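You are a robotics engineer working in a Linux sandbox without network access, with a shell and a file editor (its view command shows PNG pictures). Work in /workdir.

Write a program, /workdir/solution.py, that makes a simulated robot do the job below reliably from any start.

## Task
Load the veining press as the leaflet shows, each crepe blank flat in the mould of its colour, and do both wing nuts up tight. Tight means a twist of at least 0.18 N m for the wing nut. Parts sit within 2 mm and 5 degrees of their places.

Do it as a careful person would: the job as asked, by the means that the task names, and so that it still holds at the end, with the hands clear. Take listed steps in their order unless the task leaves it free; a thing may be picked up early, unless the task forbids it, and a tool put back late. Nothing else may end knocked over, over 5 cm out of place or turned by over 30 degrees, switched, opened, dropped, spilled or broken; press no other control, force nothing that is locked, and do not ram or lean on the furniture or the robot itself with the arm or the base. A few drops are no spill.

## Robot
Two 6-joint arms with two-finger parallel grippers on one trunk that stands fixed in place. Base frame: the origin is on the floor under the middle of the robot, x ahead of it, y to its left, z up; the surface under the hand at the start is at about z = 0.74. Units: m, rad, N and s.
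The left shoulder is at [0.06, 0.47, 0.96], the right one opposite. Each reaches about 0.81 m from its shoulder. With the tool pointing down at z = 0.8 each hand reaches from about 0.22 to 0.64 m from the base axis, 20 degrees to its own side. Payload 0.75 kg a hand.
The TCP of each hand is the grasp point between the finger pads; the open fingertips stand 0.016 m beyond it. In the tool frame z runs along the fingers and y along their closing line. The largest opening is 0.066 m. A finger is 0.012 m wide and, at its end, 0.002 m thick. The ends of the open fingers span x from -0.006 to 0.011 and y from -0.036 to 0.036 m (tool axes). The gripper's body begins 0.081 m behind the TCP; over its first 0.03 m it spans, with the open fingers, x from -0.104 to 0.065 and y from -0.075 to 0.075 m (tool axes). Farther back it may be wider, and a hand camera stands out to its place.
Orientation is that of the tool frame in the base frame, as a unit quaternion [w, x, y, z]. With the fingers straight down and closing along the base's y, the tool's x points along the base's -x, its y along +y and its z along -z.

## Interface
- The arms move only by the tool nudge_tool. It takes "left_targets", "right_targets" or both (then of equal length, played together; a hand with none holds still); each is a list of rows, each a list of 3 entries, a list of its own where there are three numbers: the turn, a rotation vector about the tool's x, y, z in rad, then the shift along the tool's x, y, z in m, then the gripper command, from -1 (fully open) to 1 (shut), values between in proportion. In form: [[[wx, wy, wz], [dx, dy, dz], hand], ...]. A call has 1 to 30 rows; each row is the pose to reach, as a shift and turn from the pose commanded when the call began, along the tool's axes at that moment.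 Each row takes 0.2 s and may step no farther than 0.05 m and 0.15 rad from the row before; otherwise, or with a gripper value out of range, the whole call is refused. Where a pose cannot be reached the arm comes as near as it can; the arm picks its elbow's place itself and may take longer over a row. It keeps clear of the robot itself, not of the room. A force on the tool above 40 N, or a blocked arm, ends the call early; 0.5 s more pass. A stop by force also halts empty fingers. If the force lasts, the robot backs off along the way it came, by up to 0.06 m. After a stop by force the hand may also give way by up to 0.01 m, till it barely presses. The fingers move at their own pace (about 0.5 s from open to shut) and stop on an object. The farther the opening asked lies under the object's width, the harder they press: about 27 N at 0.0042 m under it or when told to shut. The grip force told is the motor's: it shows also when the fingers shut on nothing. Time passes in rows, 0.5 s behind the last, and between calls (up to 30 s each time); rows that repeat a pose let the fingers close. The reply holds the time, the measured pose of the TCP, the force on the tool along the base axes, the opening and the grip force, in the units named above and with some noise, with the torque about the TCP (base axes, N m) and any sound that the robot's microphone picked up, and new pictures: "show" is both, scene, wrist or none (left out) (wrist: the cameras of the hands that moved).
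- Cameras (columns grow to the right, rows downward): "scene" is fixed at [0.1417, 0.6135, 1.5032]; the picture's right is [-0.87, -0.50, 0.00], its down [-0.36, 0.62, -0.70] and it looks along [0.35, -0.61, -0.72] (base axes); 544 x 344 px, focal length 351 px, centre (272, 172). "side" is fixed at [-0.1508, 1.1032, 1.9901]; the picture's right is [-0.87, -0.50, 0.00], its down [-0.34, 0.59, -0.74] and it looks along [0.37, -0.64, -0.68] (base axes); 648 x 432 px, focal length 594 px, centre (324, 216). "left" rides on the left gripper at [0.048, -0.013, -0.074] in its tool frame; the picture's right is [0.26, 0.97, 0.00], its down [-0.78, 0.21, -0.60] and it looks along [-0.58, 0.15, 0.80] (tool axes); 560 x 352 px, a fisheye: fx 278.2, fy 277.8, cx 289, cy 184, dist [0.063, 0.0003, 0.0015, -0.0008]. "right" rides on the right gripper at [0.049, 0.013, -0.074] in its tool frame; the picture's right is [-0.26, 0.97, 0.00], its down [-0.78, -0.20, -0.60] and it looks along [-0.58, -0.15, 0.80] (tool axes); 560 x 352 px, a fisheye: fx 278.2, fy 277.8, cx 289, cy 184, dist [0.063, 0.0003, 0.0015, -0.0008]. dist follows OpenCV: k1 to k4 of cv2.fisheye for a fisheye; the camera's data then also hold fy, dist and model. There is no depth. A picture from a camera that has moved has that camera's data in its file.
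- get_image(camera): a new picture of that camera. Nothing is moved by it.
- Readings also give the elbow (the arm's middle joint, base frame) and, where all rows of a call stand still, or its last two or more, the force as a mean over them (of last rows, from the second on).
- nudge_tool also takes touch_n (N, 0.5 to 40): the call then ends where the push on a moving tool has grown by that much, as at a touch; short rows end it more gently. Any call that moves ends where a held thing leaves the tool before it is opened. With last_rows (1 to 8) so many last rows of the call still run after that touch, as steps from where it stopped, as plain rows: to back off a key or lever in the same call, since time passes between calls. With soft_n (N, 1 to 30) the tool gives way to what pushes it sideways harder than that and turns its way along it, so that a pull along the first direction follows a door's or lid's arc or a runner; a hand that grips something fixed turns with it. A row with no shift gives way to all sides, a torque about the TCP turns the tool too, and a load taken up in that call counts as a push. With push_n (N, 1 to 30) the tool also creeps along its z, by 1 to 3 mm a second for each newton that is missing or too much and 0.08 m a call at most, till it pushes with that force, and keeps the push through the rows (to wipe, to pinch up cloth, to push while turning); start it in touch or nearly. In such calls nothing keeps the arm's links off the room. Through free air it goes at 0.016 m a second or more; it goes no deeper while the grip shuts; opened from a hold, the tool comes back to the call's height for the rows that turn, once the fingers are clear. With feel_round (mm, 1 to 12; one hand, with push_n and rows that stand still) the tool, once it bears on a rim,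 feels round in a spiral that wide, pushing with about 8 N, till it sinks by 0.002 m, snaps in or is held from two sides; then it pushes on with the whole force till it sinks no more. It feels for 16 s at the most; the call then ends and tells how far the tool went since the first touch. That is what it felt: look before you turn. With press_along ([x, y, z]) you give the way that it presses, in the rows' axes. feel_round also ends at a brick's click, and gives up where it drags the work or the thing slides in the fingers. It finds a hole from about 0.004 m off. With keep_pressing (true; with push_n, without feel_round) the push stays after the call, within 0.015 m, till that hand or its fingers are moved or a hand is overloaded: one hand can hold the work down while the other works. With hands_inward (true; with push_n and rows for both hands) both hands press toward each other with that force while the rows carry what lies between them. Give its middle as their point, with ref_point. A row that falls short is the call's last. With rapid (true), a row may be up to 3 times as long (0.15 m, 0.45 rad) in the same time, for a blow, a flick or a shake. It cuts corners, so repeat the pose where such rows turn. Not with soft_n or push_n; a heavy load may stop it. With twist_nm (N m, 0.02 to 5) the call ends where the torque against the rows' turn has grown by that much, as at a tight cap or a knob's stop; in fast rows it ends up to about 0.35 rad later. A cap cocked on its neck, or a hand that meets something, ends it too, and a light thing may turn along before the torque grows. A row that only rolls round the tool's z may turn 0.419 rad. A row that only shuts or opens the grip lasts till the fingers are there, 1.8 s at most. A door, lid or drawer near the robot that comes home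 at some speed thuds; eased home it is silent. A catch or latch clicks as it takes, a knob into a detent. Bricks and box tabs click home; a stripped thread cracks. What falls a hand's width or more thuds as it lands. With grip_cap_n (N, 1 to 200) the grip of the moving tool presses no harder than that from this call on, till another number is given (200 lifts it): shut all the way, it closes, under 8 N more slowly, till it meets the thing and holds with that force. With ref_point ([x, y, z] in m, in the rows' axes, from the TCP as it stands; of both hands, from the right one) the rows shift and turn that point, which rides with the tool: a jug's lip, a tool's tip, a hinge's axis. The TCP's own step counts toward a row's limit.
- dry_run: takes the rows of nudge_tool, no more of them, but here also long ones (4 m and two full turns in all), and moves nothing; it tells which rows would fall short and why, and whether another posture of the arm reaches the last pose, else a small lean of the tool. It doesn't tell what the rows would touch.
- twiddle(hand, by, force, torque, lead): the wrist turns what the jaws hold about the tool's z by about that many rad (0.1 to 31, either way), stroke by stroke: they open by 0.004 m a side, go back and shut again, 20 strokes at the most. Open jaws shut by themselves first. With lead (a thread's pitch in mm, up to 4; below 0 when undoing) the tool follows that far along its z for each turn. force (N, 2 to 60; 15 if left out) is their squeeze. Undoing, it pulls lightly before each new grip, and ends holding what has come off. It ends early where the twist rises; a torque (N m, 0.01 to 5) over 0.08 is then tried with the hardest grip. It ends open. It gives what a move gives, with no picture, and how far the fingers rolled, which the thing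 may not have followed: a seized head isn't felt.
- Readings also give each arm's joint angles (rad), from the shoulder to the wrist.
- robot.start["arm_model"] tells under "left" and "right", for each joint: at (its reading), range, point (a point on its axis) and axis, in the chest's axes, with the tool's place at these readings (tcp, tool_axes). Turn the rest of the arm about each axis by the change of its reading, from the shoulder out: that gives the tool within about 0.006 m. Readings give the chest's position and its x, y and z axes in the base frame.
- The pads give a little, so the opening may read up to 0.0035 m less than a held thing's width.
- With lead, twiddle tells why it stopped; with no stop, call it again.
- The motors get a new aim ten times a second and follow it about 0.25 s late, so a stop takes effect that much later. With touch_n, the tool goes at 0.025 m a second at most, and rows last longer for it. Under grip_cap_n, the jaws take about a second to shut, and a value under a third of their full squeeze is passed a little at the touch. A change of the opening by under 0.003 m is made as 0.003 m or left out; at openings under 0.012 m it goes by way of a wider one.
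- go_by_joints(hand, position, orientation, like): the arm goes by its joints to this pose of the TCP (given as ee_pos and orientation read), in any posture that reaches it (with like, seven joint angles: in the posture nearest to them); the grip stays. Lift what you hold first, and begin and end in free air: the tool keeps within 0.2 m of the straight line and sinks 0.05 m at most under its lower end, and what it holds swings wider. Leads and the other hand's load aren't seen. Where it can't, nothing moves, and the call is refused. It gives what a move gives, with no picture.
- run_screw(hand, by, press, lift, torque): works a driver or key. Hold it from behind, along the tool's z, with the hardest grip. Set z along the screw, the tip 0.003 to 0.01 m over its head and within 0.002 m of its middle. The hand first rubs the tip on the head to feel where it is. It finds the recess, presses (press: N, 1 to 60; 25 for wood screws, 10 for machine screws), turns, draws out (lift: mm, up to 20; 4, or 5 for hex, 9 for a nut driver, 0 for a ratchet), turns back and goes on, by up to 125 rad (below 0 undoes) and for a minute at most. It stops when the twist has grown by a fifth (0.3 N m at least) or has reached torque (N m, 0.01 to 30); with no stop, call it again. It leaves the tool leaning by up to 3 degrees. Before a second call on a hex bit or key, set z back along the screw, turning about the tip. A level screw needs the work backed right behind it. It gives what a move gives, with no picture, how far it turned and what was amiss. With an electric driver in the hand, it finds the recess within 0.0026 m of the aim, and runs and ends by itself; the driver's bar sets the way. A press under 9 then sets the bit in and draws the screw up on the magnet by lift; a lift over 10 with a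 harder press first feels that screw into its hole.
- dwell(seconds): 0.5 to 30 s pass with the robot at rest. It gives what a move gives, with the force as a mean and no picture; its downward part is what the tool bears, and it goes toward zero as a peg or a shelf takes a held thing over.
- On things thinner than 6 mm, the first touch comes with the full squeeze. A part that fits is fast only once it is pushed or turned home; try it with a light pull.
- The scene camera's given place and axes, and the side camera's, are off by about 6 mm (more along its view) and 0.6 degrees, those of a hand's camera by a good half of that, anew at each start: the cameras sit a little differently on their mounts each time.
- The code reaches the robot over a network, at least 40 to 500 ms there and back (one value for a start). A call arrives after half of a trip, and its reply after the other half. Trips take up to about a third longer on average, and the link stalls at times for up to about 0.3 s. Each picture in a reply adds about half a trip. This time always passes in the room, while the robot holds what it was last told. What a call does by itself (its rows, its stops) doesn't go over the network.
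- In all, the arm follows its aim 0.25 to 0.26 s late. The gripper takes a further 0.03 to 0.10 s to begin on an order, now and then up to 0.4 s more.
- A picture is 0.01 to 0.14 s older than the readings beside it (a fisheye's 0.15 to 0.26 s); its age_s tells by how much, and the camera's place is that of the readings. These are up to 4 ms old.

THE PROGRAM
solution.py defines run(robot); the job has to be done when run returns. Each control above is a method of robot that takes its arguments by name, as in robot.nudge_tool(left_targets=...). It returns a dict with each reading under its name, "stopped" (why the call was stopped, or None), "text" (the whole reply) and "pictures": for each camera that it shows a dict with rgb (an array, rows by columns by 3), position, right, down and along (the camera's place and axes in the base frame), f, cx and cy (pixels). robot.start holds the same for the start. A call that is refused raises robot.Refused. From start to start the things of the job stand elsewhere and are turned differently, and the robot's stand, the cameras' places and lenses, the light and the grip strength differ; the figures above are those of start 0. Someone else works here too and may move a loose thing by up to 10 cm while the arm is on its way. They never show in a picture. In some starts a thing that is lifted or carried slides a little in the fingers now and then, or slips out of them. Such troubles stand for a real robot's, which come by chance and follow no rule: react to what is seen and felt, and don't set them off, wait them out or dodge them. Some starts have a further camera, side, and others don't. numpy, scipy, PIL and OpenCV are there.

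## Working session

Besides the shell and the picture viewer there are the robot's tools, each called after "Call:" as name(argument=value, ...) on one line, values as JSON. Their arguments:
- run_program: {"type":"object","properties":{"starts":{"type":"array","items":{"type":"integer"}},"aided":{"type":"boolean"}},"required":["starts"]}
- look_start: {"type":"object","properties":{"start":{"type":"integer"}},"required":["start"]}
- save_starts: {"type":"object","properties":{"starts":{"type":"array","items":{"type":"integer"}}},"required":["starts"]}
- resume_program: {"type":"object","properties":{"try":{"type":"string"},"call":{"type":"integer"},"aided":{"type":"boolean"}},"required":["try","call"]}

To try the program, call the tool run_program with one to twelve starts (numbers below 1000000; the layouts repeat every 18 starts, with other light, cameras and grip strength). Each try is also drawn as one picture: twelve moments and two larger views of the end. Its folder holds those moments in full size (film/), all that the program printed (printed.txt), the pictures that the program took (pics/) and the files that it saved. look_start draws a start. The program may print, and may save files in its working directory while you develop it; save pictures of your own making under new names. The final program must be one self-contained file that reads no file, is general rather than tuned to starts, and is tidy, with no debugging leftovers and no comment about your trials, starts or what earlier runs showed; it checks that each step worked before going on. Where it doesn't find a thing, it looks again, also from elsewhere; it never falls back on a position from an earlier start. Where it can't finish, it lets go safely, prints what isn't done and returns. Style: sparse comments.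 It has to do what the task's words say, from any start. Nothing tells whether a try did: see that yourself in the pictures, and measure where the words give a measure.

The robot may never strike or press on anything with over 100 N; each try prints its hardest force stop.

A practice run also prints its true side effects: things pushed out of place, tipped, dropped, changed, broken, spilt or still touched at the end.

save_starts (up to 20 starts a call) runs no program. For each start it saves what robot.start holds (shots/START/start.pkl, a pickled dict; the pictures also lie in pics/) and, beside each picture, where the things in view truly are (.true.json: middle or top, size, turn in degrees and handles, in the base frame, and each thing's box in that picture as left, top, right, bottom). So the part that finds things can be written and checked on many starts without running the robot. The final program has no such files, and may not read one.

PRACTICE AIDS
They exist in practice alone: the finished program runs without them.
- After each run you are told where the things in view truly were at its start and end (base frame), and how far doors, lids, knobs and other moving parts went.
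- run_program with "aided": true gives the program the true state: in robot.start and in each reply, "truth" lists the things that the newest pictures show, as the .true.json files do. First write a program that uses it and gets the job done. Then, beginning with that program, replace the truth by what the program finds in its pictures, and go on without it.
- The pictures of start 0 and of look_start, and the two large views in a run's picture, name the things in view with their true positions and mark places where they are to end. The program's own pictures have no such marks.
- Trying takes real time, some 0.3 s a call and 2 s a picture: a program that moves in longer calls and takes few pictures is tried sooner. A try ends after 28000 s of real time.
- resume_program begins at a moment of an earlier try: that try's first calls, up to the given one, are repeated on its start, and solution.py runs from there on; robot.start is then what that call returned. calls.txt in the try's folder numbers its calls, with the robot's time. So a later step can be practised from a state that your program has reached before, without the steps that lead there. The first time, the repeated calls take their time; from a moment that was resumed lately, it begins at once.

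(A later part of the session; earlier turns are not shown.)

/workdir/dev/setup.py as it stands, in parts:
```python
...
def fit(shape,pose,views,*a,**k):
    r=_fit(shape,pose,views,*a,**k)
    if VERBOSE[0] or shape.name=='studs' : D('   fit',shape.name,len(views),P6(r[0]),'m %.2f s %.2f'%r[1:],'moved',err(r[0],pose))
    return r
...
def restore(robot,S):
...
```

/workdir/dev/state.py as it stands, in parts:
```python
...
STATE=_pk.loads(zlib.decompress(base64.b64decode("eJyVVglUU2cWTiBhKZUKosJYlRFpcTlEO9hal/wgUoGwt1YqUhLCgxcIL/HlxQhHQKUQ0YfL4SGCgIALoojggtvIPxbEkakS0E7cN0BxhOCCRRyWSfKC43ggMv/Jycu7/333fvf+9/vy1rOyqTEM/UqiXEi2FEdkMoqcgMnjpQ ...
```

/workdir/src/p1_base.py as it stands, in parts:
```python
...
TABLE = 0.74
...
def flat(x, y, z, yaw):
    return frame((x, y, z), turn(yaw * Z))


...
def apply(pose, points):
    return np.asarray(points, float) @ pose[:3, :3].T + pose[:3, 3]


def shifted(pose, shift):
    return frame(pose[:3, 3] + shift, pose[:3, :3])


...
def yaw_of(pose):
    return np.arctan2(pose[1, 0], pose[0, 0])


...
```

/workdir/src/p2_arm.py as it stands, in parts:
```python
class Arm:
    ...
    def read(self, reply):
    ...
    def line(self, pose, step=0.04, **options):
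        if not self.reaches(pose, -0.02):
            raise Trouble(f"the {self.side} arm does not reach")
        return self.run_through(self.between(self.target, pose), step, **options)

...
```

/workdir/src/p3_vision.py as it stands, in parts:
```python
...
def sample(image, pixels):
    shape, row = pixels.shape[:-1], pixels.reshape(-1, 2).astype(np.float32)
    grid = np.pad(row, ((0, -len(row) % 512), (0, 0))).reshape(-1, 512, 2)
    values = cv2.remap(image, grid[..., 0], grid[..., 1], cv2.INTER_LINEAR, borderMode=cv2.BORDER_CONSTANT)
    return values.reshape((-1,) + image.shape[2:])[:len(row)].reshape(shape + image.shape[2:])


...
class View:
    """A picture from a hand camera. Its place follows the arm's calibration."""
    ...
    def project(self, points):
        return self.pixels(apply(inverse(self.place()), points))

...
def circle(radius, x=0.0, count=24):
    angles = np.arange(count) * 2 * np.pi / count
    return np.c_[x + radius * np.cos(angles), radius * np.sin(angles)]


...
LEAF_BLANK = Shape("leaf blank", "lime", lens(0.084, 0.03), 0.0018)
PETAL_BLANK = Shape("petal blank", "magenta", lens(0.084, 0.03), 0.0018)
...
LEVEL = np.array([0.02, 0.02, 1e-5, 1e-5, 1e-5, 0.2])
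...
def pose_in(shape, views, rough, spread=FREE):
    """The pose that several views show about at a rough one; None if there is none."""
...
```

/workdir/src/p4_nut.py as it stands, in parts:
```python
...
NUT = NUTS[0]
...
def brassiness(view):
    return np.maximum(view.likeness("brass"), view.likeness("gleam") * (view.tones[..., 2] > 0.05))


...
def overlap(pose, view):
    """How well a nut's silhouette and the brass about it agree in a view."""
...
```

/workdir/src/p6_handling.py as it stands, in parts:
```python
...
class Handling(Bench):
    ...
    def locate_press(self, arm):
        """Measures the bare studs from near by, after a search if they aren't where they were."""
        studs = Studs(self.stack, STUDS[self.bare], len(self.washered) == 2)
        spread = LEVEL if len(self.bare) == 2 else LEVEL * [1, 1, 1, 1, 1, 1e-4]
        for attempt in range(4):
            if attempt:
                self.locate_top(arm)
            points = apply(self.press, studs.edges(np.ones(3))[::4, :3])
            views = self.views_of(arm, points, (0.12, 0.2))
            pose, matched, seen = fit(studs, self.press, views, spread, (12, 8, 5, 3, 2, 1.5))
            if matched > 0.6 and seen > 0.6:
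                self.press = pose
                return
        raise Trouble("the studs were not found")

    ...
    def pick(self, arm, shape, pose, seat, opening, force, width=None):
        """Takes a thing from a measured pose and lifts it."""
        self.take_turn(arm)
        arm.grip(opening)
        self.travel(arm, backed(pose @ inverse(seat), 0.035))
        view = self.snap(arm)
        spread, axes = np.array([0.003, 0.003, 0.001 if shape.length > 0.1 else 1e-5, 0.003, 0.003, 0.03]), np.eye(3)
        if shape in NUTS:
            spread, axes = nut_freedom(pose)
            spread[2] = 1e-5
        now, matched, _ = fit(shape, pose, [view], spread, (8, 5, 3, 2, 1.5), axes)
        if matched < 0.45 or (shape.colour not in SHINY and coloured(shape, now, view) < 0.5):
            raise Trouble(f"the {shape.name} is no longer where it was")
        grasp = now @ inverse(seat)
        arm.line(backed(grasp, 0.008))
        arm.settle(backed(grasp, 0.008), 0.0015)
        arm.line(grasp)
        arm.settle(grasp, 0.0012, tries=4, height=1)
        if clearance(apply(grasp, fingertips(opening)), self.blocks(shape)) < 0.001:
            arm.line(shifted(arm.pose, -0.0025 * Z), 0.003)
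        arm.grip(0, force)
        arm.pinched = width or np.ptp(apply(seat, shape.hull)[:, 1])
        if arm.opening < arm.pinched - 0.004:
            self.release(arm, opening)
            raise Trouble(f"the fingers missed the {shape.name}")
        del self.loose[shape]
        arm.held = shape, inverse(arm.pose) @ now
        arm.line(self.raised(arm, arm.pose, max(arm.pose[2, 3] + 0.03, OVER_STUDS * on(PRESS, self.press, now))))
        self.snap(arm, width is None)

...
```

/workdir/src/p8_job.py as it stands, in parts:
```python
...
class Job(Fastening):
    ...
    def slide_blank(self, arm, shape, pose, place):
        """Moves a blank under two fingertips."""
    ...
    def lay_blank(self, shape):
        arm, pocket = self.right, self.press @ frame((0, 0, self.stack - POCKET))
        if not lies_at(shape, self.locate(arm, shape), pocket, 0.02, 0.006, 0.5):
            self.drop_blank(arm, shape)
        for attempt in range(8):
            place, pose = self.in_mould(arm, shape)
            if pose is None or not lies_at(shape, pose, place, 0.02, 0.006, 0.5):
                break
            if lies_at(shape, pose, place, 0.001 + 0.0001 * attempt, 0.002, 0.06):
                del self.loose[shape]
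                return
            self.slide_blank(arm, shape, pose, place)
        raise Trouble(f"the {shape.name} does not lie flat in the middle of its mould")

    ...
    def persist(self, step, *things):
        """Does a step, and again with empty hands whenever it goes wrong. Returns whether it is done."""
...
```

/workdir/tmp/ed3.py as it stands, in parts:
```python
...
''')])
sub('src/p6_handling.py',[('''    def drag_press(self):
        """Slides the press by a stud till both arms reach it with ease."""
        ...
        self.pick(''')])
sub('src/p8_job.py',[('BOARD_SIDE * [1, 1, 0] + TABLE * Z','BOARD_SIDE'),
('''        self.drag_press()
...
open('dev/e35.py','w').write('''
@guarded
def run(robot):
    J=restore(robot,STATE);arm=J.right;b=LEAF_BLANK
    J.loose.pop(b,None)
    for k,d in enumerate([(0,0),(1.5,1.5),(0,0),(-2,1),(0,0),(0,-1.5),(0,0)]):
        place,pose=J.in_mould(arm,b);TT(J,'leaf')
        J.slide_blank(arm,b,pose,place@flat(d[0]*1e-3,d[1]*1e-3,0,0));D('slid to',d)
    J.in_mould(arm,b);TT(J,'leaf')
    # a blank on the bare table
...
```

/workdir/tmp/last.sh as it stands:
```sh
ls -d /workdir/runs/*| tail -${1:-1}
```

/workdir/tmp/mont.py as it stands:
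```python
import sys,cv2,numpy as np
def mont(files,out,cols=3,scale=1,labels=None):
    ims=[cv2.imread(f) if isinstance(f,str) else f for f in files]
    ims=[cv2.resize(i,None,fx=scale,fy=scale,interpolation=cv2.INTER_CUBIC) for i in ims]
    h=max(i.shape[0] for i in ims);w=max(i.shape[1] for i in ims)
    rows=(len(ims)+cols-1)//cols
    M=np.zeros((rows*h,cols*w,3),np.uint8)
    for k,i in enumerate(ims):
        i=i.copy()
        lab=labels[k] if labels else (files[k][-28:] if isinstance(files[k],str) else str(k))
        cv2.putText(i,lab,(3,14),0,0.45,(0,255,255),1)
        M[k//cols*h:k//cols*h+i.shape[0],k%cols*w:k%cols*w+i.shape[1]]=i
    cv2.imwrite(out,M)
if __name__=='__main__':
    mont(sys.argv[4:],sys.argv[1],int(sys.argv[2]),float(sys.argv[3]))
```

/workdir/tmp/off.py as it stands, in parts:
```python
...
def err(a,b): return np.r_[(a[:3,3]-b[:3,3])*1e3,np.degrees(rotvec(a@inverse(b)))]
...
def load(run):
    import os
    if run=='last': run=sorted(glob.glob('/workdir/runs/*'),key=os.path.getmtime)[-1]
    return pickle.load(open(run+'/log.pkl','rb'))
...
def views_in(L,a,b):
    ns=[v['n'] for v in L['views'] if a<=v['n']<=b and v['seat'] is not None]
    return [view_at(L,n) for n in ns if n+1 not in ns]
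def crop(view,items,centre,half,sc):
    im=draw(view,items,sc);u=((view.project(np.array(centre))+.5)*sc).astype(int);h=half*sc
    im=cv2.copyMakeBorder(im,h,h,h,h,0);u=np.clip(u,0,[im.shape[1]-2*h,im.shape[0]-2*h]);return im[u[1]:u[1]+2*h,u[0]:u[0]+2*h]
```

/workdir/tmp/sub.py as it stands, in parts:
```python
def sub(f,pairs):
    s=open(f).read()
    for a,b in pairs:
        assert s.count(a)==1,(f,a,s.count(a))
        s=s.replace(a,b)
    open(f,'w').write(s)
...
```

Call:
resume_program(try="044_start1", call=266, aided=true)

```text
start 1: the program ran to its end; ended at 1117 s after 322 calls; force stops 0; side effects: none; picture: runs/053_start1/film.png
truly, at the start (base frame, m): veining press base middle [0.534, 0.103, 0.788], turned -11.0 degrees; leaf mould middle [0.564, 0.377, 0.773], turned -86.0 degrees; wired leaf blank middle [0.682, -0.205, 0.767], turned -90.0 degrees; petal mould middle [0.412, 0.366, 0.773], turned -86.0 degrees; wired petal blank middle [0.617, -0.205, 0.767], turned -90.0 degrees; cover mould middle [0.64, 0.383, 0.773], turned -86.0 degrees; pressure plate middle [0.488, 0.371, 0.773], turned -86.0 degrees; thick washer middle [0.481, -0.145, 0.767], turned -90.0 degrees; thick washer middle [0.482, -0.265, 0.767], turned -90.0 degrees; wing nut middle [0.532, -0.089, 0.75], turned 25.0 degrees; wing nut middle [0.51, -0.302, 0.766], turned -11.0 degrees; blank board middle [0.582, -0.205, 0.755], turned -90.0 degrees; blue linen napkin middle [0.527, -0.51, 0.76], its own corners [[0.515, -0.512, 0.741], [0.455, -0.566, 0.741], [0.544, -0.542, 0.787], [0.643, -0.487, 0.741]], 16% lying open
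truly, at the end (base frame, m): veining press base middle [0.33, 0.004, 0.788], turned -17.0 degrees; leaf mould middle [0.331, 0.005, 0.769], turned 163.0 degrees; wired leaf blank middle [0.332, 0.003, 0.773], turned -17.0 degrees; petal mould middle [0.412, 0.366, 0.773], turned -86.0 degrees; wired petal blank middle [0.34, -0.433, 0.741], turned -1.0 degrees; cover mould middle [0.64, 0.383, 0.773], turned -86.0 degrees; pressure plate middle [0.488, 0.371, 0.773], turned -86.0 degrees; thick washer middle [0.297, -0.285, 0.741], turned 7.0 degrees; thick washer middle [0.398, -0.293, 0.767], turned -97.0 degrees; wing nut middle [0.532, -0.089, 0.75], turned 25.0 degrees; wing nut middle [0.419, -0.332, 0.766], turned -18.0 degrees; blank board middle [0.504, -0.246, 0.755], turned -97.0 degrees; mould board middle [0.526, 0.374, 0.753], turned -86.0 degrees; blue linen napkin middle [0.527, -0.51, 0.76], its own corners [[0.515, -0.512, 0.741], [0.455, -0.566, 0.741], [0.544, -0.542, 0.787], [0.643, -0.487, 0.741]], 16% lying open; yellow t-shirt middle [0.568, 0.668, 0.775], its own corners (two of the hem, then the upper outer ends) [[0.628, 0.693, 0.741], [0.577, 0.646, 0.741], [0.464, 0.68, 0.742], [0.544, 0.708, 0.741]], the middle of its top edge [0.552, 0.689, 0.817], 17% lying open
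```

```bash
cd /workdir; cat $(sh tmp/last.sh)/dbg.txt | cut -c1-200
```

```text
 598 #10 in_mould (330.3 6.4 772.1 yaw 163.6 tilt 0.0 roll 0) [-0.87  0.61  0.54  0.36  0.13  0.12]
 598 #11 TRUTH [('leaf mould', [331.0, 4.0, 769.0], 163.0, 0), ('wired leaf b', [332.0, 3.0, 773.0], -17.0, 0)]
 618 #25 slid to (0, 0)
 636 #33 in_mould (330.4 6.0 771.8 yaw 163.5 tilt 0.0 roll 0) [ 0.25  1.13  0.16 -1.32 -0.41  0.24]
 636 #34 TRUTH [('leaf mould', [331.0, 4.0, 769.0], 163.0, 0), ('wired leaf b', [331.0, 3.0, 773.0], -17.0, 0)]
 654 #47 slid to (1.5, 1.5)
 670 #55 in_mould (330.5 6.2 771.7 yaw 163.6 tilt 0.0 roll 0) [ 0.99  2.39  0.48 -0.76  0.4  -0.53]
 670 #56 TRUTH [('leaf mould', [331.0, 4.0, 769.0], 163.0, 0), ('wired leaf b', [330.0, 2.0, 773.0], -17.0, 0)]
 691 #71 slid to (0, 0)
 704 #78 in_mould (330.2 6.3 772.0 yaw 163.6 tilt 0.0 roll 0) [ 0.38  2.21  0.21 -2.19 -0.62 -0.06]
 704 #79 TRUTH [('leaf mould', [331.0, 4.0, 769.0], 163.0, 0), ('wired leaf b', [330.0, 2.0, 773.0], -17.0, 0)]
 725 #94 slid to (-2, 1)
 741 #101 in_mould (330.7 6.5 771.9 yaw 163.6 tilt 0.0 roll 0) [-0.96  2.3   0.55 -1.88 -0.13 -0.04]
 741 #102 TRUTH [('leaf mould', [331.0, 5.0, 769.0], 163.0, 0), ('wired leaf b', [332.0, 2.0, 773.0], -17.0, 0)]
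 761 #115 slid to (0, 0)
 775 #123 in_mould (330.5 6.5 772.2 yaw 163.7 tilt 0.0 roll 0) [ 0.05  0.11  0.58  0.17  0.18 -0.  ]
 775 #124 TRUTH [('leaf mould', [331.0, 5.0, 769.0], 163.0, 0), ('wired leaf b', [332.0, 4.0, 773.0], -17.0, 0)]
 800 #140 slid to (0, -1.5)
 813 #147 in_mould (330.6 6.2 772.1 yaw 163.7 tilt 0.0 roll 0) [-0.29  0.18 -0.28 -0.84  0.44 -0.55]
 813 #148 TRUTH [('leaf mould', [331.0, 5.0, 769.0], 163.0, 0), ('wired leaf b', [332.0, 4.0, 773.0], -17.0, 0)]
 833 #161 slid to (0, 0)
 850 #168 in_mould (330.6 6.4 771.9 yaw 163.7 tilt 0.0 roll 0) [ 0.11  1.46  0.35 -1.76  0.16 -0.  ]
 850 #169 TRUTH [('leaf mould', [331.0, 5.0, 769.0], 163.0, 0), ('wired leaf b', [332.0, 3.0, 773.0], -17.0, 0)]
 862 #173 measure right petal blank -> (540.5 -246.3 767.3 yaw -97.0 tilt 0.3 roll 0)
 862 #173 choose_seat right petal blank -> pos [ 0. -0. 14.] toolz [ 0.  0. -1.] tooly [0. 1. 0.]
 862 #173 pick petal blank at (540.5 -246.3 767.3 yaw -97.0 tilt 0.3 roll 0) toolz [-0. -0. -1.] tooly [ 0.99 -0.12 -0.  ] seat [ 0.  0. 14.] (0.042, 5)
 882 #183    picked open 29.8 vs plan [ 0.63  0.16 -1.2  -0.59 -1.06  0.22]
 894 #188 put_aside right -> None
 902 #193 measure right petal blank -> (339.7 -430.3 741.6 yaw 0.0 tilt 0.6 roll 1)
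 902 #193 choose_seat right petal blank -> pos [ 0.  -0.  16.6] toolz [ 0.  0. -1.] tooly [0. 1. 0.]
 902 #193 pick petal blank at (339.7 -430.3 741.6 yaw 0.0 tilt 0.6 roll 1) toolz [ 0.01 -0.   -1.  ] tooly [-0.  1. -0.] seat [ 0.   0.  16.6] (0.042, 5)
 915 #202    held petal blank m 0.89 moved [ 1.27  0.5  -0.76 -0.37 -0.1   0.35]
 915 #202    picked open 29.9 vs plan [ 1.26  0.11 -0.75 -0.4  -0.01 -0.06]
 924 #207 put_aside right -> None
 934 #212 measure right petal blank -> (339.5 -430.1 741.6 yaw -0.4 tilt 0.8 roll 1)
 934 #212 choose_seat right petal blank -> pos [ 0.  -0.  16.6] toolz [ 0.  0. -1.] tooly [0. 1. 0.]
 934 #212 pick petal blank at (339.5 -430.1 741.6 yaw -0.4 tilt 0.8 roll 1) toolz [ 0.01  0.   -1.  ] tooly [0.01 1.   0.  ] seat [ 0.   0.  16.6] (0.042, 5)
 951 #222    held petal blank m 0.89 moved [ 1.44  0.79 -0.83  0.13  0.59  0.29]
 951 #222    picked open 29.6 vs plan [ 1.84  0.11 -0.6   0.26  0.86  0.37]
 960 #227 put_aside right -> None
 971 #233 measure right petal blank -> (339.7 -429.9 741.5 yaw -0.2 tilt 1.3 roll 1)
 971 #233 choose_seat right petal blank -> pos [ 0.  -0.  16.6] toolz [ 0.  0. -1.] tooly [0. 1. 0.]
 971 #233 pick petal blank at (339.7 -429.9 741.5 yaw -0.2 tilt 1.3 roll 1) toolz [ 0.02  0.   -1.  ] tooly [0. 1. 0.] seat [ 0.   0.  16.6] (0.042, 5)
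 986 #241    picked open 29.6 vs plan [ 0.01  0.1  -0.14 -0.3   0.77  0.34]
 995 #246 put_aside right -> None
1004 #251 measure right washer -> (415.1 -171.2 766.8 yaw -92.8 tilt 0.4 roll -0)
1004 #251 choose_seat right washer -> pos [ 0.   0.  13.5] toolz [ 0.  0. -1.] tooly [0. 1. 0.]
1004 #251 pick washer at (415.1 -171.2 766.8 yaw -92.8 tilt 0.4 roll -0) toolz [-0.01  0.   -1.  ] tooly [ 1.   -0.05 -0.01] seat [ 0.   0.  13.5] (0.04, 200)
1019 #262    picked open 22.7 vs plan [ 0.11  0.03  0.44 -0.51  0.04  0.1 ]
1032 #267 put_aside right -> None
1040 #272 measure right washer -> (301.0 -290.4 741.0 yaw 33.2 tilt 0.3 roll 0)
1040 #272 choose_seat right washer -> pos [ 0.  0. 17.] toolz [ 0.  0. -1.] tooly [0. 1. 0.]
1040 #272 pick washer at (301.0 -290.4 741.0 yaw 33.2 tilt 0.3 roll 0) toolz [ 0.  0. -1.] tooly [-0.55  0.84 -0.  ] seat [ 0.  0. 17.] (0.04, 200)
1054 #281    held washer m 0.98 moved [-4.22  0.03 -0.    0.36 -1.25  0.  ]
1054 #281    picked open 21.1 vs plan [-4.62 -0.3   0.34  0.25 -0.93  0.11]
1064 #286 put_aside right -> None
1071 #291 measure right washer -> (300.7 -289.1 741.3 yaw 29.6 tilt 1.4 roll 1)
1071 #291 choose_seat right washer -> pos [ 0.  0. 17.] toolz [ 0.  0. -1.] tooly [0. 1. 0.]
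1071 #291 pick washer at (300.7 -289.1 741.3 yaw 29.6 tilt 1.4 roll 1) toolz [ 0.02  0.01 -1.  ] tooly [-0.49  0.87 -0.  ] seat [ 0.  0. 17.] (0.04, 200)
1084 #300    held washer m 0.98 moved [-1.61  0.41 -0.   -0.23  0.44  0.  ]
1084 #300    picked open 21.1 vs plan [-1.04  0.05  0.55 -0.27  0.6   0.04]
1092 #305 put_aside right -> None
1100 #310 measure right washer -> (300.3 -290.1 741.4 yaw 30.7 tilt 2.0 roll 2)
1100 #310 choose_seat right washer -> pos [ 0.  0. 17.] toolz [ 0.  0. -1.] tooly [0. 1. 0.]
1100 #310 pick washer at (300.3 -290.1 741.4 yaw 30.7 tilt 2.0 roll 2) toolz [ 0.03 -0.   -1.  ] tooly [-0.51  0.86 -0.02] seat [ 0.  0. 17.] (0.04, 200)
1110 #317   STOP right stopped in row 3 (right hand): the held thing left the tool; the commanded pose is now the measured one ['stopped in row 3 (right hand): the held thing left the tool; the comman
1111 #318 TROUBLE the washer is not in the fingers as it was
1117 #322 recover right -> None
1117 #322 cpu 13
```

```bash
cd /workdir; cat > tmp/t48.py <<'E'
exec(open('/workdir/tmp/off.py').read())
L=load('runs/053_start1')
def ortho(v,pose,shape):
    g=np.dstack([*np.meshgrid(np.arange(-.05,.05,.000133),np.arange(.02,-.02,-.000133)),]);g=np.dstack([g,np.full(g.shape[:2],shape.height)])
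    im=np.clip(sample(v.image,v.project(apply(pose,g)))[...,::-1]*200,0,255).astype(np.uint8)
    for p in shape.outline: cv2.circle(im,(int((p[0]+.05)/.000133),int((.02-p[1])/.000133)),2,(255,255,255),-1)
    return im
ims=[]
for a,b,s,p in((1,10,LEAF_BLANK,flat(.331,.0055,.7725,np.radians(-17))),(170,173,PETAL_BLANK,flat(.5405,-.2463,.767,np.radians(-97))),(189,193,PETAL_BLANK,flat(.3397,-.4303,.7415,0))):
    V=views_in(L,a,b)[-2:];q=pose_in(s,V,p);print(q[:3,3],np.degrees(yaw_of(q)))
    ims.append(np.hstack([ortho(v,q,s) for v in V]))
cv2.imwrite('tmp/a.png',np.vstack(ims))
E
python3 tmp/t48.py
```

```text
[0.33 0.01 0.77] -16.615746518209562
[ 0.54 -0.25  0.77] -97.05570892143774
[ 0.34 -0.43  0.74] 0.03648030420686779
```

View /workdir/tmp/a.png

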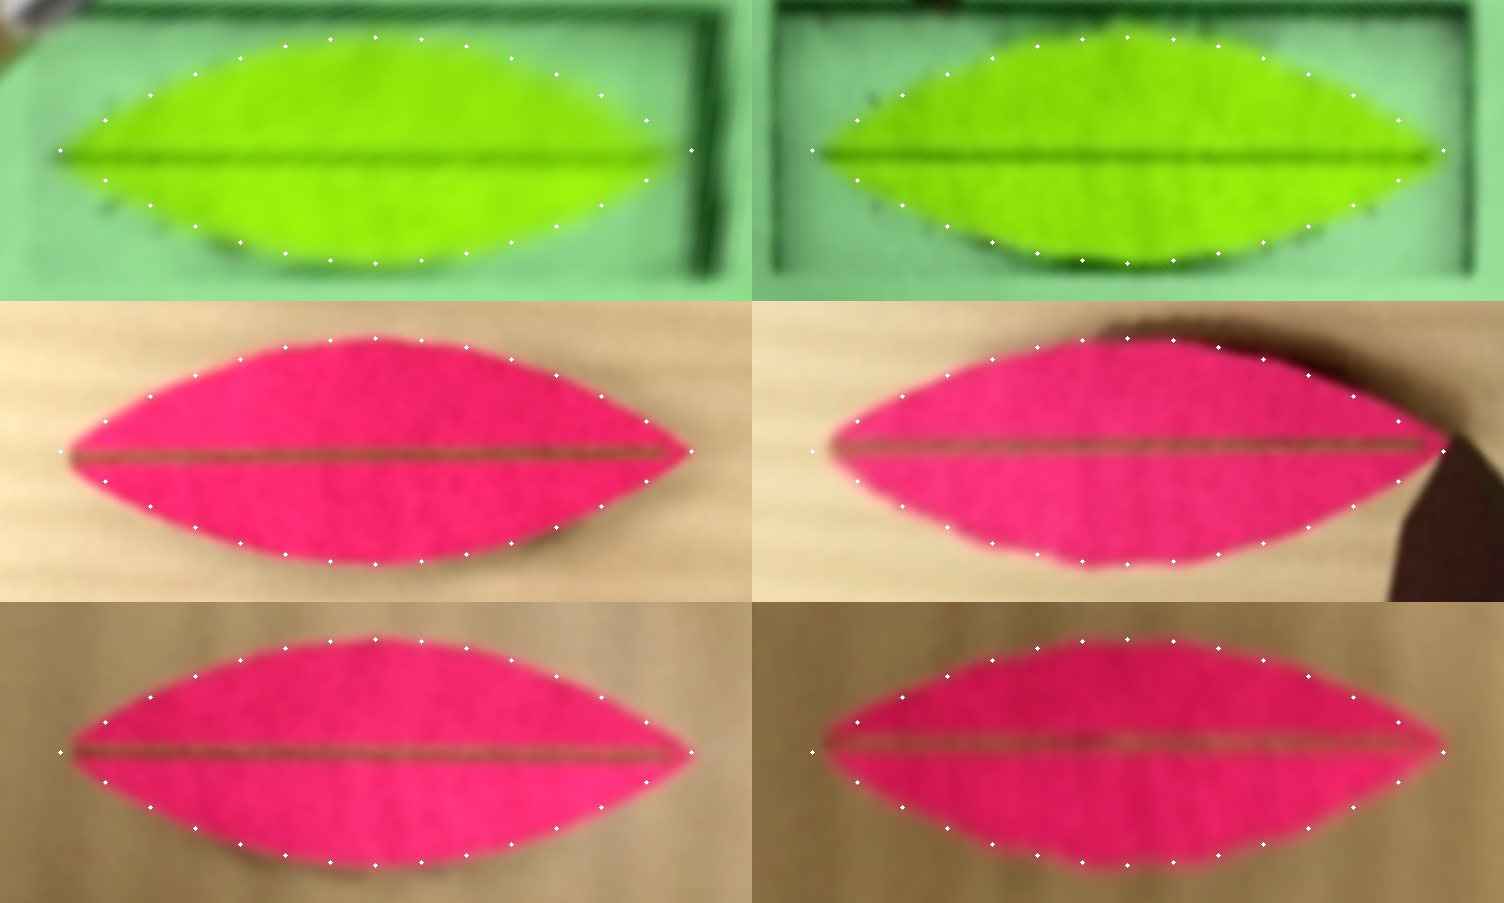

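```bash
cd /workdir; cat > tmp/t49.py <<'E'
exec(open('/workdir/tmp/off.py').read())
L=load('runs/053_start1')
def profile(v,pose,shape):
    xs=np.arange(-.044,.0441,.002);ys=np.arange(0,.02,.0001);out=[]
    for sg in(1,-1):
        g=np.dstack([*np.meshgrid(xs,sg*ys,indexing='ij'),np.full((len(xs),len(ys)),shape.height)])
        im=sample(v.image,v.project(apply(pose,g)))
        d=np.linalg.norm(im[:,4:]-im[:,:-4],axis=2);yy=ys[2:-2];model=0.015*(1-(xs/.042)**2)
        d=d*(abs(yy[None]-model[:,None])<0.002)*(yy>0.0012)
        out.append(yy[np.argmax(d,1)])
    return xs,(out[0]+out[1])/2-model
for s,sets in((LEAF_BLANK,[(a-8,a,flat(.331,.0055,.7725,np.radians(-17))) for a in(10,33,55,78,101,123,147,168)]),(PETAL_BLANK,[(170,173,flat(.5405,-.2463,.767,np.radians(-97)))]+[(a-4,a,flat(.3397,-.4303,.7415,0)) for a in(193,212,233)])):
    P=[]
    for a,b,p in sets:
        V=views_in(L,a,b);q=pose_in(s,V,p)
        for v in V:
            r=fit(s,flat(*q[:3,3],yaw_of(q)),[v],LEVEL,(4,2,1.5))[0];xs,d=profile(v,r,s);P.append(d)
    print(s.name,len(P));print(np.c_[xs*1e3,np.median(P,0)*1e3,np.std(P,0)*1e3][2:-2].T)
E
python3 tmp/t49.py
```

```text
leaf blank 31
[[-40.   -38.   -36.   -34.   -32.   -30.   -28.   -26.   -24.   -22.   -20.   -18.   -16.   -14.   -12.   -10.    -8.    -6.    -4.    -2.     0.     2.     4.     6.     8.    10.    12.    14.
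   16.    18.    20.    22.    24.    26.    28.    30.    32.    34.    36.    38.    40.  ]
 [  0.16  -0.47   0.47   0.33   0.36   0.2    0.07   0.05  -0.1   -0.18  -0.2   -0.14   0.03   0.22   0.17   0.75   0.59   0.61   0.64   0.48   0.5    0.43   0.49   0.51   0.49   0.6    0.27   0.27
    0.03  -0.14  -0.25  -0.08  -0.05  -0.05   0.12   0.2    0.31   0.18   0.32  -0.57   0.61]
 [  0.35   0.65   0.59   0.34   0.38   0.22   0.3    0.35   0.26   0.16   0.29   0.28   0.55   0.58   0.57   0.56   0.4    0.52   0.55   0.6    0.58   0.5    0.61   0.55   0.45   0.42   0.51   0.52
    0.44   0.25   0.19   0.23   0.27   0.25   0.23   0.25   0.44   0.28   0.18   0.39   0.38]]
petal blank 10
[[-40.   -38.   -36.   -34.   -32.   -30.   -28.   -26.   -24.   -22.   -20.   -18.   -16.   -14.   -12.   -10.    -8.    -6.    -4.    -2.     0.     2.     4.     6.     8.    10.    12.    14.
   16.    18.    20.    22.    24.    26.    28.    30.    32.    34.    36.    38.    40.  ]
 [  0.51   0.75   0.67   0.48   0.46   0.45   0.27   0.4    0.17   0.02   0.2    0.13   0.1    0.04   0.05  -0.05   0.07  -0.02   0.04  -0.09   0.     0.06   0.01   0.11   0.12   0.05  -0.     0.04
   -0.07   0.01  -0.05   0.02   0.02   0.17   0.17   0.15   0.16   0.15   0.32   0.55   0.68]
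 [  0.45   0.82   0.25   0.19   0.21   0.14   0.17   0.19   0.15   0.18   0.28   0.23   0.2    0.23   0.17   0.11   0.16   0.24   0.16   0.15   0.22   0.18   0.1    0.16   0.19   0.16   0.13   0.14
    0.24   0.12   0.23   0.13   0.2    0.17   0.22   0.25   0.25   0.17   0.23   0.19   0.49]]
```

```bash
cd /workdir; cat > tmp/ed4.py <<'E'
import sys;sys.path.insert(0,'/workdir/tmp')
from sub import *
sub('src/p6_handling.py',[('''            arm.line(shifted(arm.pose, -0.0025 * Z), 0.003)
''','''            arm.line(shifted(arm.pose, -0.0025 * Z), 0.003)
            force = min(force, 8) if shape.height < 0.005 else force
''')])
sub('src/p8_job.py',[('''        for attempt in range(8):
            place, pose = self.in_mould''','''        lead = np.zeros(3)
        for attempt in range(8):
            place, pose = self.in_mould'''),
('0.001 + 0.0001 * attempt','0.0011 + 0.00004 * attempt'),
('''            self.slide_blank(arm, shape, pose, place)
''','''            if attempt:
                lead += 0.7 * np.clip(place[:3, 3] - pose[:3, 3], -0.002, 0.002)
            self.slide_blank(arm, shape, pose, shifted(place, lead))
''')])
open('dev/e36.py','w').write('''
@guarded
def run(robot):
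    J=restore(robot,STATE);arm=J.right;J.washered=[0,1];J.board_home=flat(0.5829,-0.2016,TABLE,-np.pi/2)
    for k in list(J.loose): del J.loose[k]
    for step in [(J.note_nuts,),(J.put_nut,0),(J.put_nut,1),(J.check_nut,0),(J.return_board,),(J.withdraw,)]:
        if not J.persist(*step): break
''')
E
python3 tmp/ed4.py; python3 tmp/emb.py runs/044_start1/s5.pkl; ./build.sh dev/dbg.py dev/setup.py dev/state.py dev/e36.py
```

```text
(no output)
```

Call:
resume_program(try="044_start1", call=539, aided=true)

```text
start 1: the program ran to its end; ended at 2203 s after 650 calls; force stops 0; side effects: none; picture: runs/054_start1/film.png
truly, at the start (base frame, m): veining press base middle [0.534, 0.103, 0.788], turned -11.0 degrees; leaf mould middle [0.564, 0.377, 0.773], turned -86.0 degrees; wired leaf blank middle [0.682, -0.205, 0.767], turned -90.0 degrees; petal mould middle [0.412, 0.366, 0.773], turned -86.0 degrees; wired petal blank middle [0.617, -0.205, 0.767], turned -90.0 degrees; cover mould middle [0.64, 0.383, 0.773], turned -86.0 degrees; pressure plate middle [0.488, 0.371, 0.773], turned -86.0 degrees; thick washer middle [0.481, -0.145, 0.767], turned -90.0 degrees; thick washer middle [0.482, -0.265, 0.767], turned -90.0 degrees; wing nut middle [0.532, -0.089, 0.75], turned 25.0 degrees; wing nut middle [0.51, -0.302, 0.766], turned -11.0 degrees; blank board middle [0.582, -0.205, 0.755], turned -90.0 degrees; blue linen napkin middle [0.527, -0.51, 0.76], its own corners [[0.515, -0.512, 0.741], [0.455, -0.566, 0.741], [0.544, -0.542, 0.787], [0.643, -0.487, 0.741]], 16% lying open
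truly, at the end (base frame, m): veining press base middle [0.326, -0.008, 0.788], turned -20.0 degrees; leaf mould middle [0.327, -0.007, 0.769], turned 160.0 degrees; petal mould middle [0.326, -0.007, 0.783], turned 160.0 degrees; cover mould middle [0.326, -0.007, 0.797], turned 160.0 degrees; pressure plate middle [0.326, -0.007, 0.811], turned 160.0 degrees; thick washer middle [0.388, -0.03, 0.819], turned 57.0 degrees; wing nut middle [0.388, -0.03, 0.831], turned -25.0 degrees; mould board middle [0.526, 0.374, 0.753], turned -86.0 degrees; blue linen napkin middle [0.527, -0.51, 0.76], its own corners [[0.515, -0.512, 0.741], [0.455, -0.566, 0.741], [0.544, -0.542, 0.787], [0.643, -0.487, 0.741]], 16% lying open; blank board middle [0.579, -0.205, 0.755], turned -95.0 degrees; yellow t-shirt middle [0.568, 0.668, 0.775], its own corners (two of the hem, then the upper outer ends) [[0.628, 0.693, 0.741], [0.577, 0.646, 0.741], [0.464, 0.68, 0.742], [0.544, 0.708, 0.741]], the middle of its top edge [0.552, 0.689, 0.817], 17% lying open
Trouble: the fingers missed the wing nut
Trouble: a wing nut is not between the fingers
```

```bash
cd /workdir; cat $(sh tmp/last.sh)/dbg.txt | cut -c1-170 | grep -v choose_seat
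```

```text
1074 #9 measure right wing nut -> (423.7 -320.3 766.3 yaw -18.7 tilt 90.1 roll 17)
1074 #9 find right wing nut -> (423.7 -320.3 766.3 yaw -18.7 tilt 90.1 roll 17)
1104 #24 measure right wing nut -> (532.1 -86.2 739.6 yaw -154.6 tilt 0.0 roll -0)
1104 #24 find right wing nut -> (532.1 -86.2 739.6 yaw -154.6 tilt 0.0 roll -0)
1104 #24 == note_nuts OK
1118 #31 measure right wing nut -> (423.4 -319.9 766.3 yaw -17.6 tilt 90.0 roll 18)
1118 #31 pick wing nut at (423.4 -319.9 766.3 yaw -17.6 tilt 90.0 roll 18) toolz [ 0.35  0.1  -0.93] tooly [ 0.91 -0.29  0.31] seat [15.68  0.   18.37] (np.float64(0.0478
1146 #47 !! TROUBLE the fingers missed the wing nut
1149 #50 recover right -> None
1165 #57 measure right wing nut -> (409.1 -306.4 767.0 yaw -40.4 tilt 90.9 roll -17)
1165 #57 pick wing nut at (409.1 -306.4 767.0 yaw -40.4 tilt 90.9 roll -17) toolz [-0.1   0.34 -0.93] tooly [ 0.73 -0.62 -0.3 ] seat [15.73  0.   17.93] (np.float64(0.047
1191 #71    held wing nut m 0.67 moved [ 0.53  1.51  0.   -0.   -0.   -2.04]
1191 #71    picked open 38.1 vs plan [-1.56 -0.44  0.79  0.08 -0.09 -1.75]
1191 #71 setting_down nut (301.3 -363.2 743.1 yaw -157.5 tilt 22.9 roll -0) toolz [-0.32  0.77 -0.55]
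1212 #80 put_aside right -> None
1231 #88 measure right wing nut -> (304.8 -359.0 740.7 yaw -150.6 tilt 0.0 roll 0)
1231 #88 pick wing nut at (304.8 -359.0 740.7 yaw -150.6 tilt 0.0 roll 0) toolz [ 0.  0. -1.] tooly [-0.49  0.87  0.  ] seat [ 0.  0. 19.] (0.03, 200)
1250 #100    picked open 14.7 vs plan [-0.38 -0.15 -0.8   0.   -0.24 -0.32]
1260 #104    fit studs 2 (330.5 5.6 740.0 yaw 163.6 tilt 0.0 roll 0) m 0.70 s 1.00 moved [-0.01 -0.    0.    0.    0.   -0.41]
1280 #117    at [ 0.12 -0.28  2.04] open 14.7
1283 #119    at [-0.83  0.06 -8.37] open 14.7
1315 #132 nut_on_stud right -> (266.6 23.3 827.5 yaw -88.2 tilt 0.0 roll -0)
1329 #139    hold [-0.33 -0.29  0.35] z 827.5 open 14.7 q6 -0.48 hand [ 0.12  0.21 -0.95] F [-0.7, -1.3, 1.7] idle 0.10
1345 #149    hold [-0.34 -0.7  -0.11] z 826.9 open 14.7 q6 -0.44 hand [0.16 0.13 0.32] F [1.1, 0.8, 3.1] idle 0.07
1361 #159    hold [ 0.08 -0.08  0.28] z 826.2 open 14.7 q6 -0.44 hand [ 0.03 -0.24 -0.02] F [1.5, 0.9, 3.7] idle 0.07
1375 #168    hold [-0.08 -0.3   0.31] z 825.6 open 14.7 q6 -0.44 hand [-0.26 -0.69 -0.33] F [-0.7, -1.3, 1.3] idle 0.05
1388 #176    hold [-0.56 -0.42  0.96] z 825.0 open 14.7 q6 -0.45 hand [ 0.19 -0.71 -0.44] F [-0.1, -0.9, 4.3] idle 0.07
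1403 #185    hold [-0.22 -0.47  0.65] z 824.4 open 14.7 q6 -0.46 hand [ 0.46  0.72 -0.02] F [0.5, 1.8, 5.9] idle 0.05
1420 #196    hold [ 0.14 -0.15  1.04] z 823.7 open 14.7 q6 -0.46 hand [ 0.33  0.93 -0.21] F [-0.1, 1.3, 6.3] idle 0.05
1436 #207    hold [ 0.36 -0.32 -0.4 ] z 823.1 open 14.7 q6 -0.44 hand [ 0.08  0.52 -0.12] F [-0.3, -0.7, 4.2] idle 0.03
1452 #217    hold [-0.16  0.19  1.57] z 822.5 open 14.7 q6 -0.47 hand [-0.   -0.49 -0.68] F [1.1, 1.0, 6.0] idle 0.04
1466 #226    hold [-0.2  -0.28  0.66] z 821.9 open 14.9 q6 -0.45 hand [ 0.15  0.53 -0.64] F [0.0, 1.0, 4.7] idle 0.05
1481 #235    hold [-0.29  0.17  0.78] z 821.2 open 14.7 q6 -0.45 hand [ 0.23 -0.06 -0.66] F [1.7, 0.7, 5.8] idle 0.06
1484 #236   STOP right stopped in row 10 (right hand): the torque grew by the amount asked; the commanded pose is now the measured one ['stopped in row 10 (right hand): t
1484 #236       roll 1.26 -0.2
1490 #241 run_down right -> True
1512 #252 measure right pressure plate -> (327.8 3.5 804.0 yaw 165.3 tilt 0.0 roll -0)
1512 #252 locate_top right -> None
1526 #260 nut_on_stud right -> (264.6 19.7 821.1 yaw -165.1 tilt 0.0 roll -0)
1542 #269    hold [ 0.23 -0.07 -0.88] z 821.1 open 14.7 q6 -2.25 hand [ 0.12 -0.09 -1.01] F [-0.1, -1.2, 9.3] idle 0.06
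1543 #270       roll -2.19 0.09
1544 #271       roll -2.12 0.05
1544 #272       roll -2.05 0.04
1545 #273       roll -1.98 -0.1
1546 #274       roll -1.91 0.04
1547 #275       roll -1.84 0.18
1548 #276       roll -1.78 0.29
1549 #277       roll -1.71 0.36
1550 #278       roll -1.64 0.38
1551 #279       roll -1.57 0.45
1556 #283 tighten right -> True
1565 #288 measure right pressure plate -> (327.4 3.4 804.0 yaw 165.5 tilt 0.0 roll -0)
1565 #288 locate_top right -> None
1565 #288 == put_nut_0 OK
1584 #295 measure right wing nut -> (531.9 -86.4 740.0 yaw -154.6 tilt 0.0 roll -0)
1584 #295 pick wing nut at (531.9 -86.4 740.0 yaw -154.6 tilt 0.0 roll -0) toolz [ 0.09  0.04 -1.  ] tooly [-0.43  0.9  -0.  ] seat [ 0.7  -0.   16.53] (np.float64(0.0250
1600 #306    held wing nut m 0.65 moved [-0.19 -1.2   0.    0.   -0.    0.1 ]
1600 #306    picked open 15.7 vs plan [-0.11 -0.23  1.    0.04  0.6   0.13]
1600 #306 setting_down nut (300.0 -360.0 740.0 yaw -0.0 tilt 0.0 roll -0) toolz [-0.11 -0.   -0.99]
1615 #312 put_aside right -> None
1630 #320 measure right wing nut -> (300.2 -360.9 740.6 yaw -179.2 tilt 0.0 roll 0)
1630 #320 pick wing nut at (300.2 -360.9 740.6 yaw -179.2 tilt 0.0 roll 0) toolz [ 0.  0. -1.] tooly [-0.01  1.    0.  ] seat [ 0.  0. 19.] (0.03, 200)
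1643 #329    held wing nut m 0.67 moved [-0.13 -1.04 -0.   -0.   -0.01  0.49]
1643 #329    picked open 14.7 vs plan [ 0.44 -0.11  0.09 -0.1   0.21  0.54]
1654 #334    fit studs 2 (328.4 3.3 740.0 yaw 165.5 tilt 0.0 roll -0) m 0.70 s 1.00 moved [ 1.  -0.1  0.  -0.  -0.   0. ]
1678 #350    at [-1.9  -1.37 -0.69] open 14.7
1681 #352    at [-1.18 -2.21 -7.71] open 14.7
1709 #366 nut_on_stud right -> (391.5 -17.0 827.3 yaw -103.1 tilt 0.0 roll 0)
1720 #373    hold [-0.11  0.17 -0.52] z 827.3 open 14.7 q6 -0.44 hand [-0.03 -0.15 -0.24] F [-1.1, 0.4, 0.5] idle 0.06
1738 #385    hold [-0.25 -0.13  1.4 ] z 826.6 open 14.7 q6 -0.47 hand [-0.1  -1.46  1.15] F [-0.5, 0.6, 2.7] idle 0.06
1755 #397    hold [-0.16 -1.95  0.85] z 826.0 open 14.4 q6 -0.46 hand [-1.07 -3.31 -2.79] F [-0.6, -1.2, 1.8] idle 0.04
1766 #403 run_down right TROUBLE a wing nut is not between the fingers
1766 #403 !! TROUBLE a wing nut is not between the fingers
1770 #406 recover right -> None
1800 #419 measure right pressure plate -> (340.6 -7.4 804.0 yaw 161.5 tilt 0.0 roll 0)
1800 #419 locate_top right -> None
1825 #432 measure right pressure plate -> (326.4 -2.7 804.0 yaw 161.5 tilt 0.0 roll 0)
1825 #432 locate_top right -> None
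1841 #439 nut_on_stud right -> (389.9 -23.8 825.6 yaw -101.4 tilt 0.0 roll -0)
1854 #447    hold [-0.25 -0.12 -0.25] z 825.6 open 14.7 q6 -0.47 hand [-0.05 -0.89  0.96] F [0.0, -1.1, 3.0] idle 0.05
1872 #459    hold [-0.37 -1.03  0.41] z 825.0 open 14.7 q6 -0.45 hand [ 0.1  -0.66 -0.09] F [0.9, -0.6, 3.9] idle 0.07
1887 #468    hold [-0.09 -0.67  1.09] z 824.4 open 14.9 q6 -0.46 hand [ 0.05  0.26 -0.8 ] F [0.8, 0.3, 4.6] idle 0.07
1905 #480    hold [-0.08 -0.01  0.73] z 823.7 open 14.7 q6 -0.46 hand [ 0.2  -0.22  0.63] F [1.4, 1.2, 7.5] idle 0.06
1919 #489    hold [-0.24 -0.34 -0.28] z 823.1 open 14.7 q6 -0.44 hand [0.46 0.16 0.57] F [1.7, 0.7, 8.5] idle 0.06
1934 #498    hold [ 0.01 -0.13  0.97] z 822.5 open 14.9 q6 -0.46 hand [ 0.08 -0.47 -0.54] F [1.6, 1.3, 7.8] idle 0.07
1947 #506    hold [ 0.28 -0.18  0.1 ] z 821.9 open 14.7 q6 -0.45 hand [-0.19 -0.75 -0.44] F [-0.3, -0.4, 4.4] idle 0.08
1961 #514    hold [-0.54 -0.72  1.19] z 821.2 open 14.7 q6 -0.45 hand [-0.12 -0.46  0.33] F [1.0, 1.4, 7.0] idle 0.08
1964 #515   STOP right stopped in row 10 (right hand): the torque grew by the amount asked; the commanded pose is now the measured one ['stopped in row 10 (right hand): t
1964 #515       roll 1.39 -0.14
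1970 #520 run_down right -> True
1997 #534 measure right pressure plate -> None
2014 #541 measure right pressure plate -> None
2029 #548 measure right pressure plate -> (341.2 -10.6 804.0 yaw 160.1 tilt 0.0 roll -0)
2029 #548 find right pressure plate -> (341.2 -10.6 804.0 yaw 160.1 tilt 0.0 roll -0)
2029 #548 locate_top right -> None
2050 #559 measure right pressure plate -> (325.8 -5.0 804.0 yaw 160.0 tilt 0.0 roll -0)
2050 #559 locate_top right -> None
2065 #565 nut_on_stud right -> (388.4 -27.8 821.3 yaw 173.4 tilt 0.0 roll -0)
2076 #572    hold [ 0.25  0.02 -0.24] z 821.3 open 14.7 q6 -2.14 hand [-0.21  0.05  1.1 ] F [-1.5, -1.8, 7.0] idle 0.08
2077 #573       roll -2.08 0.13
2078 #574       roll -2.01 0.07
2079 #575       roll -1.94 0.06
2080 #576       roll -1.86 0.01
2081 #577       roll -1.80 0.03
2082 #578       roll -1.73 0.2
2082 #579       roll -1.66 0.28
2083 #580       roll -1.59 0.29
2084 #581       roll -1.52 0.36
2085 #582       roll -1.46 0.38
2086 #583       roll -1.39 0.4
2087 #584       roll -1.32 0.54
2092 #588 tighten right -> True
2102 #593 measure right pressure plate -> None
2114 #599 measure right pressure plate -> (325.7 -5.2 804.0 yaw 160.0 tilt 0.0 roll 0)
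2114 #599 find right pressure plate -> (325.7 -5.2 804.0 yaw 160.0 tilt 0.0 roll 0)
2114 #599 locate_top right -> None
2114 #599 == put_nut_1 OK
2130 #607 nut_on_stud right -> (264.3 17.1 820.9 yaw 178.5 tilt 0.0 roll 0)
2143 #613    hold [-0.05 -0.4  -0.45] z 820.9 open 14.7 q6 -1.98 hand [0.   0.15 0.87] F [-0.6, -1.4, 5.7] idle 0.08
2144 #614       roll -1.92 0.14
2145 #615       roll -1.85 0.1
2146 #616       roll -1.78 0.08
2147 #617       roll -1.71 0.03
2148 #618       roll -1.64 -0.08
2148 #619       roll -1.58 0.17
2149 #620       roll -1.51 0.27
2150 #621       roll -1.45 0.4
2151 #622       roll -1.38 0.48
2156 #626 tighten right -> True
2156 #626 == check_nut_0 OK
2169 #631 measure right blank board -> (505.5 -242.8 740.0 yaw -96.6 tilt 0.0 roll 0)
2185 #639 drag right -> (68.3 29.6 0.8 yaw 0.3 tilt 0.7 roll -0)
2194 #644 measure right blank board -> (579.7 -202.3 740.0 yaw -94.4 tilt 0.0 roll 0)
2194 #644 == return_board OK
2198 #647 recover right -> None
2203 #649 == withdraw OK
2203 #650 TRUTH [('veining pres', [326.0, -8.0, 788.0], -20.0, 0), ('leaf mould', [327.0, -7.0, 769.0], 160.0, 0), ('petal mould', [326.0, -7.0, 783.0], 160.0, 0), ('cove
2203 #650 cpu 37
```

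```bash
cd /workdir; cat > tmp/t50.py <<'E'
exec(open('/workdir/tmp/off.py').read())
L=load('runs/054_start1')
ims=[]
for a,b,p in((242,248,flat(.2646,.0197,.8211,np.radians(-165))),(407,413,flat(.3899,-.0238,.8256,np.radians(-101))),(521,528,flat(.3884,-.0278,.8213,np.radians(173.4))),(397,403,flat(.391,-.021,.8256,np.radians(-101)))):
    V=views_in(L,a,b)[-3:];print([v.n for v in V])
    q,m,s=fit(NUT,p,V,np.array([0.005]*3+[1e-5]*2+[0.2]),(9,6,4,2,1.5));print(err(q,p),m,s,[overlap(q,v) for v in V])
    row=[crop(v,[(NUT,q)],p[:3,3]+0.009*Z,64,2) for v in V]+[0*crop(V[0],[],p[:3,3],64,2)]*(3-len(V))
    for v in V:
        w=View.__new__(View);w.__dict__.update(v.__dict__);w.image=np.dstack([brassiness(v),v.clear*0.4,v.glaring*1.0]).astype(np.float32);row.append(crop(w,[],p[:3,3]+0.009*Z,64,2))
    row+=[0*row[0]]*(6-len(row))
    ims.append(np.hstack(row))
cv2.imwrite('tmp/a.png',np.vstack(ims))
E
python3 tmp/t50.py
```

```text
[244, 246, 248]
[-0.01 -0.18 -0.15  0.   -0.   -0.24] 0.7651515151515151 1.0 [np.float32(0.7305101), np.float32(0.7458405), np.float32(0.56225765)]
[407, 409, 412]
[-0.19 -0.13  0.44 -0.   -0.   -0.81] 0.7772151898734178 1.0 [np.float32(0.74733096), np.float32(0.68801314), np.float32(0.79278487)]
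[523, 525, 528]
[ 0.12  0.02 -0.28  0.    0.    0.07] 0.7630922693266833 1.0 [np.float32(0.625498), np.float32(0.68588686), np.float32(0.7890173)]
[403]
[-0.13 -0.76  0.41  0.    0.    1.01] 0.43846153846153846 1.0 [np.float32(0.66622776)]
```

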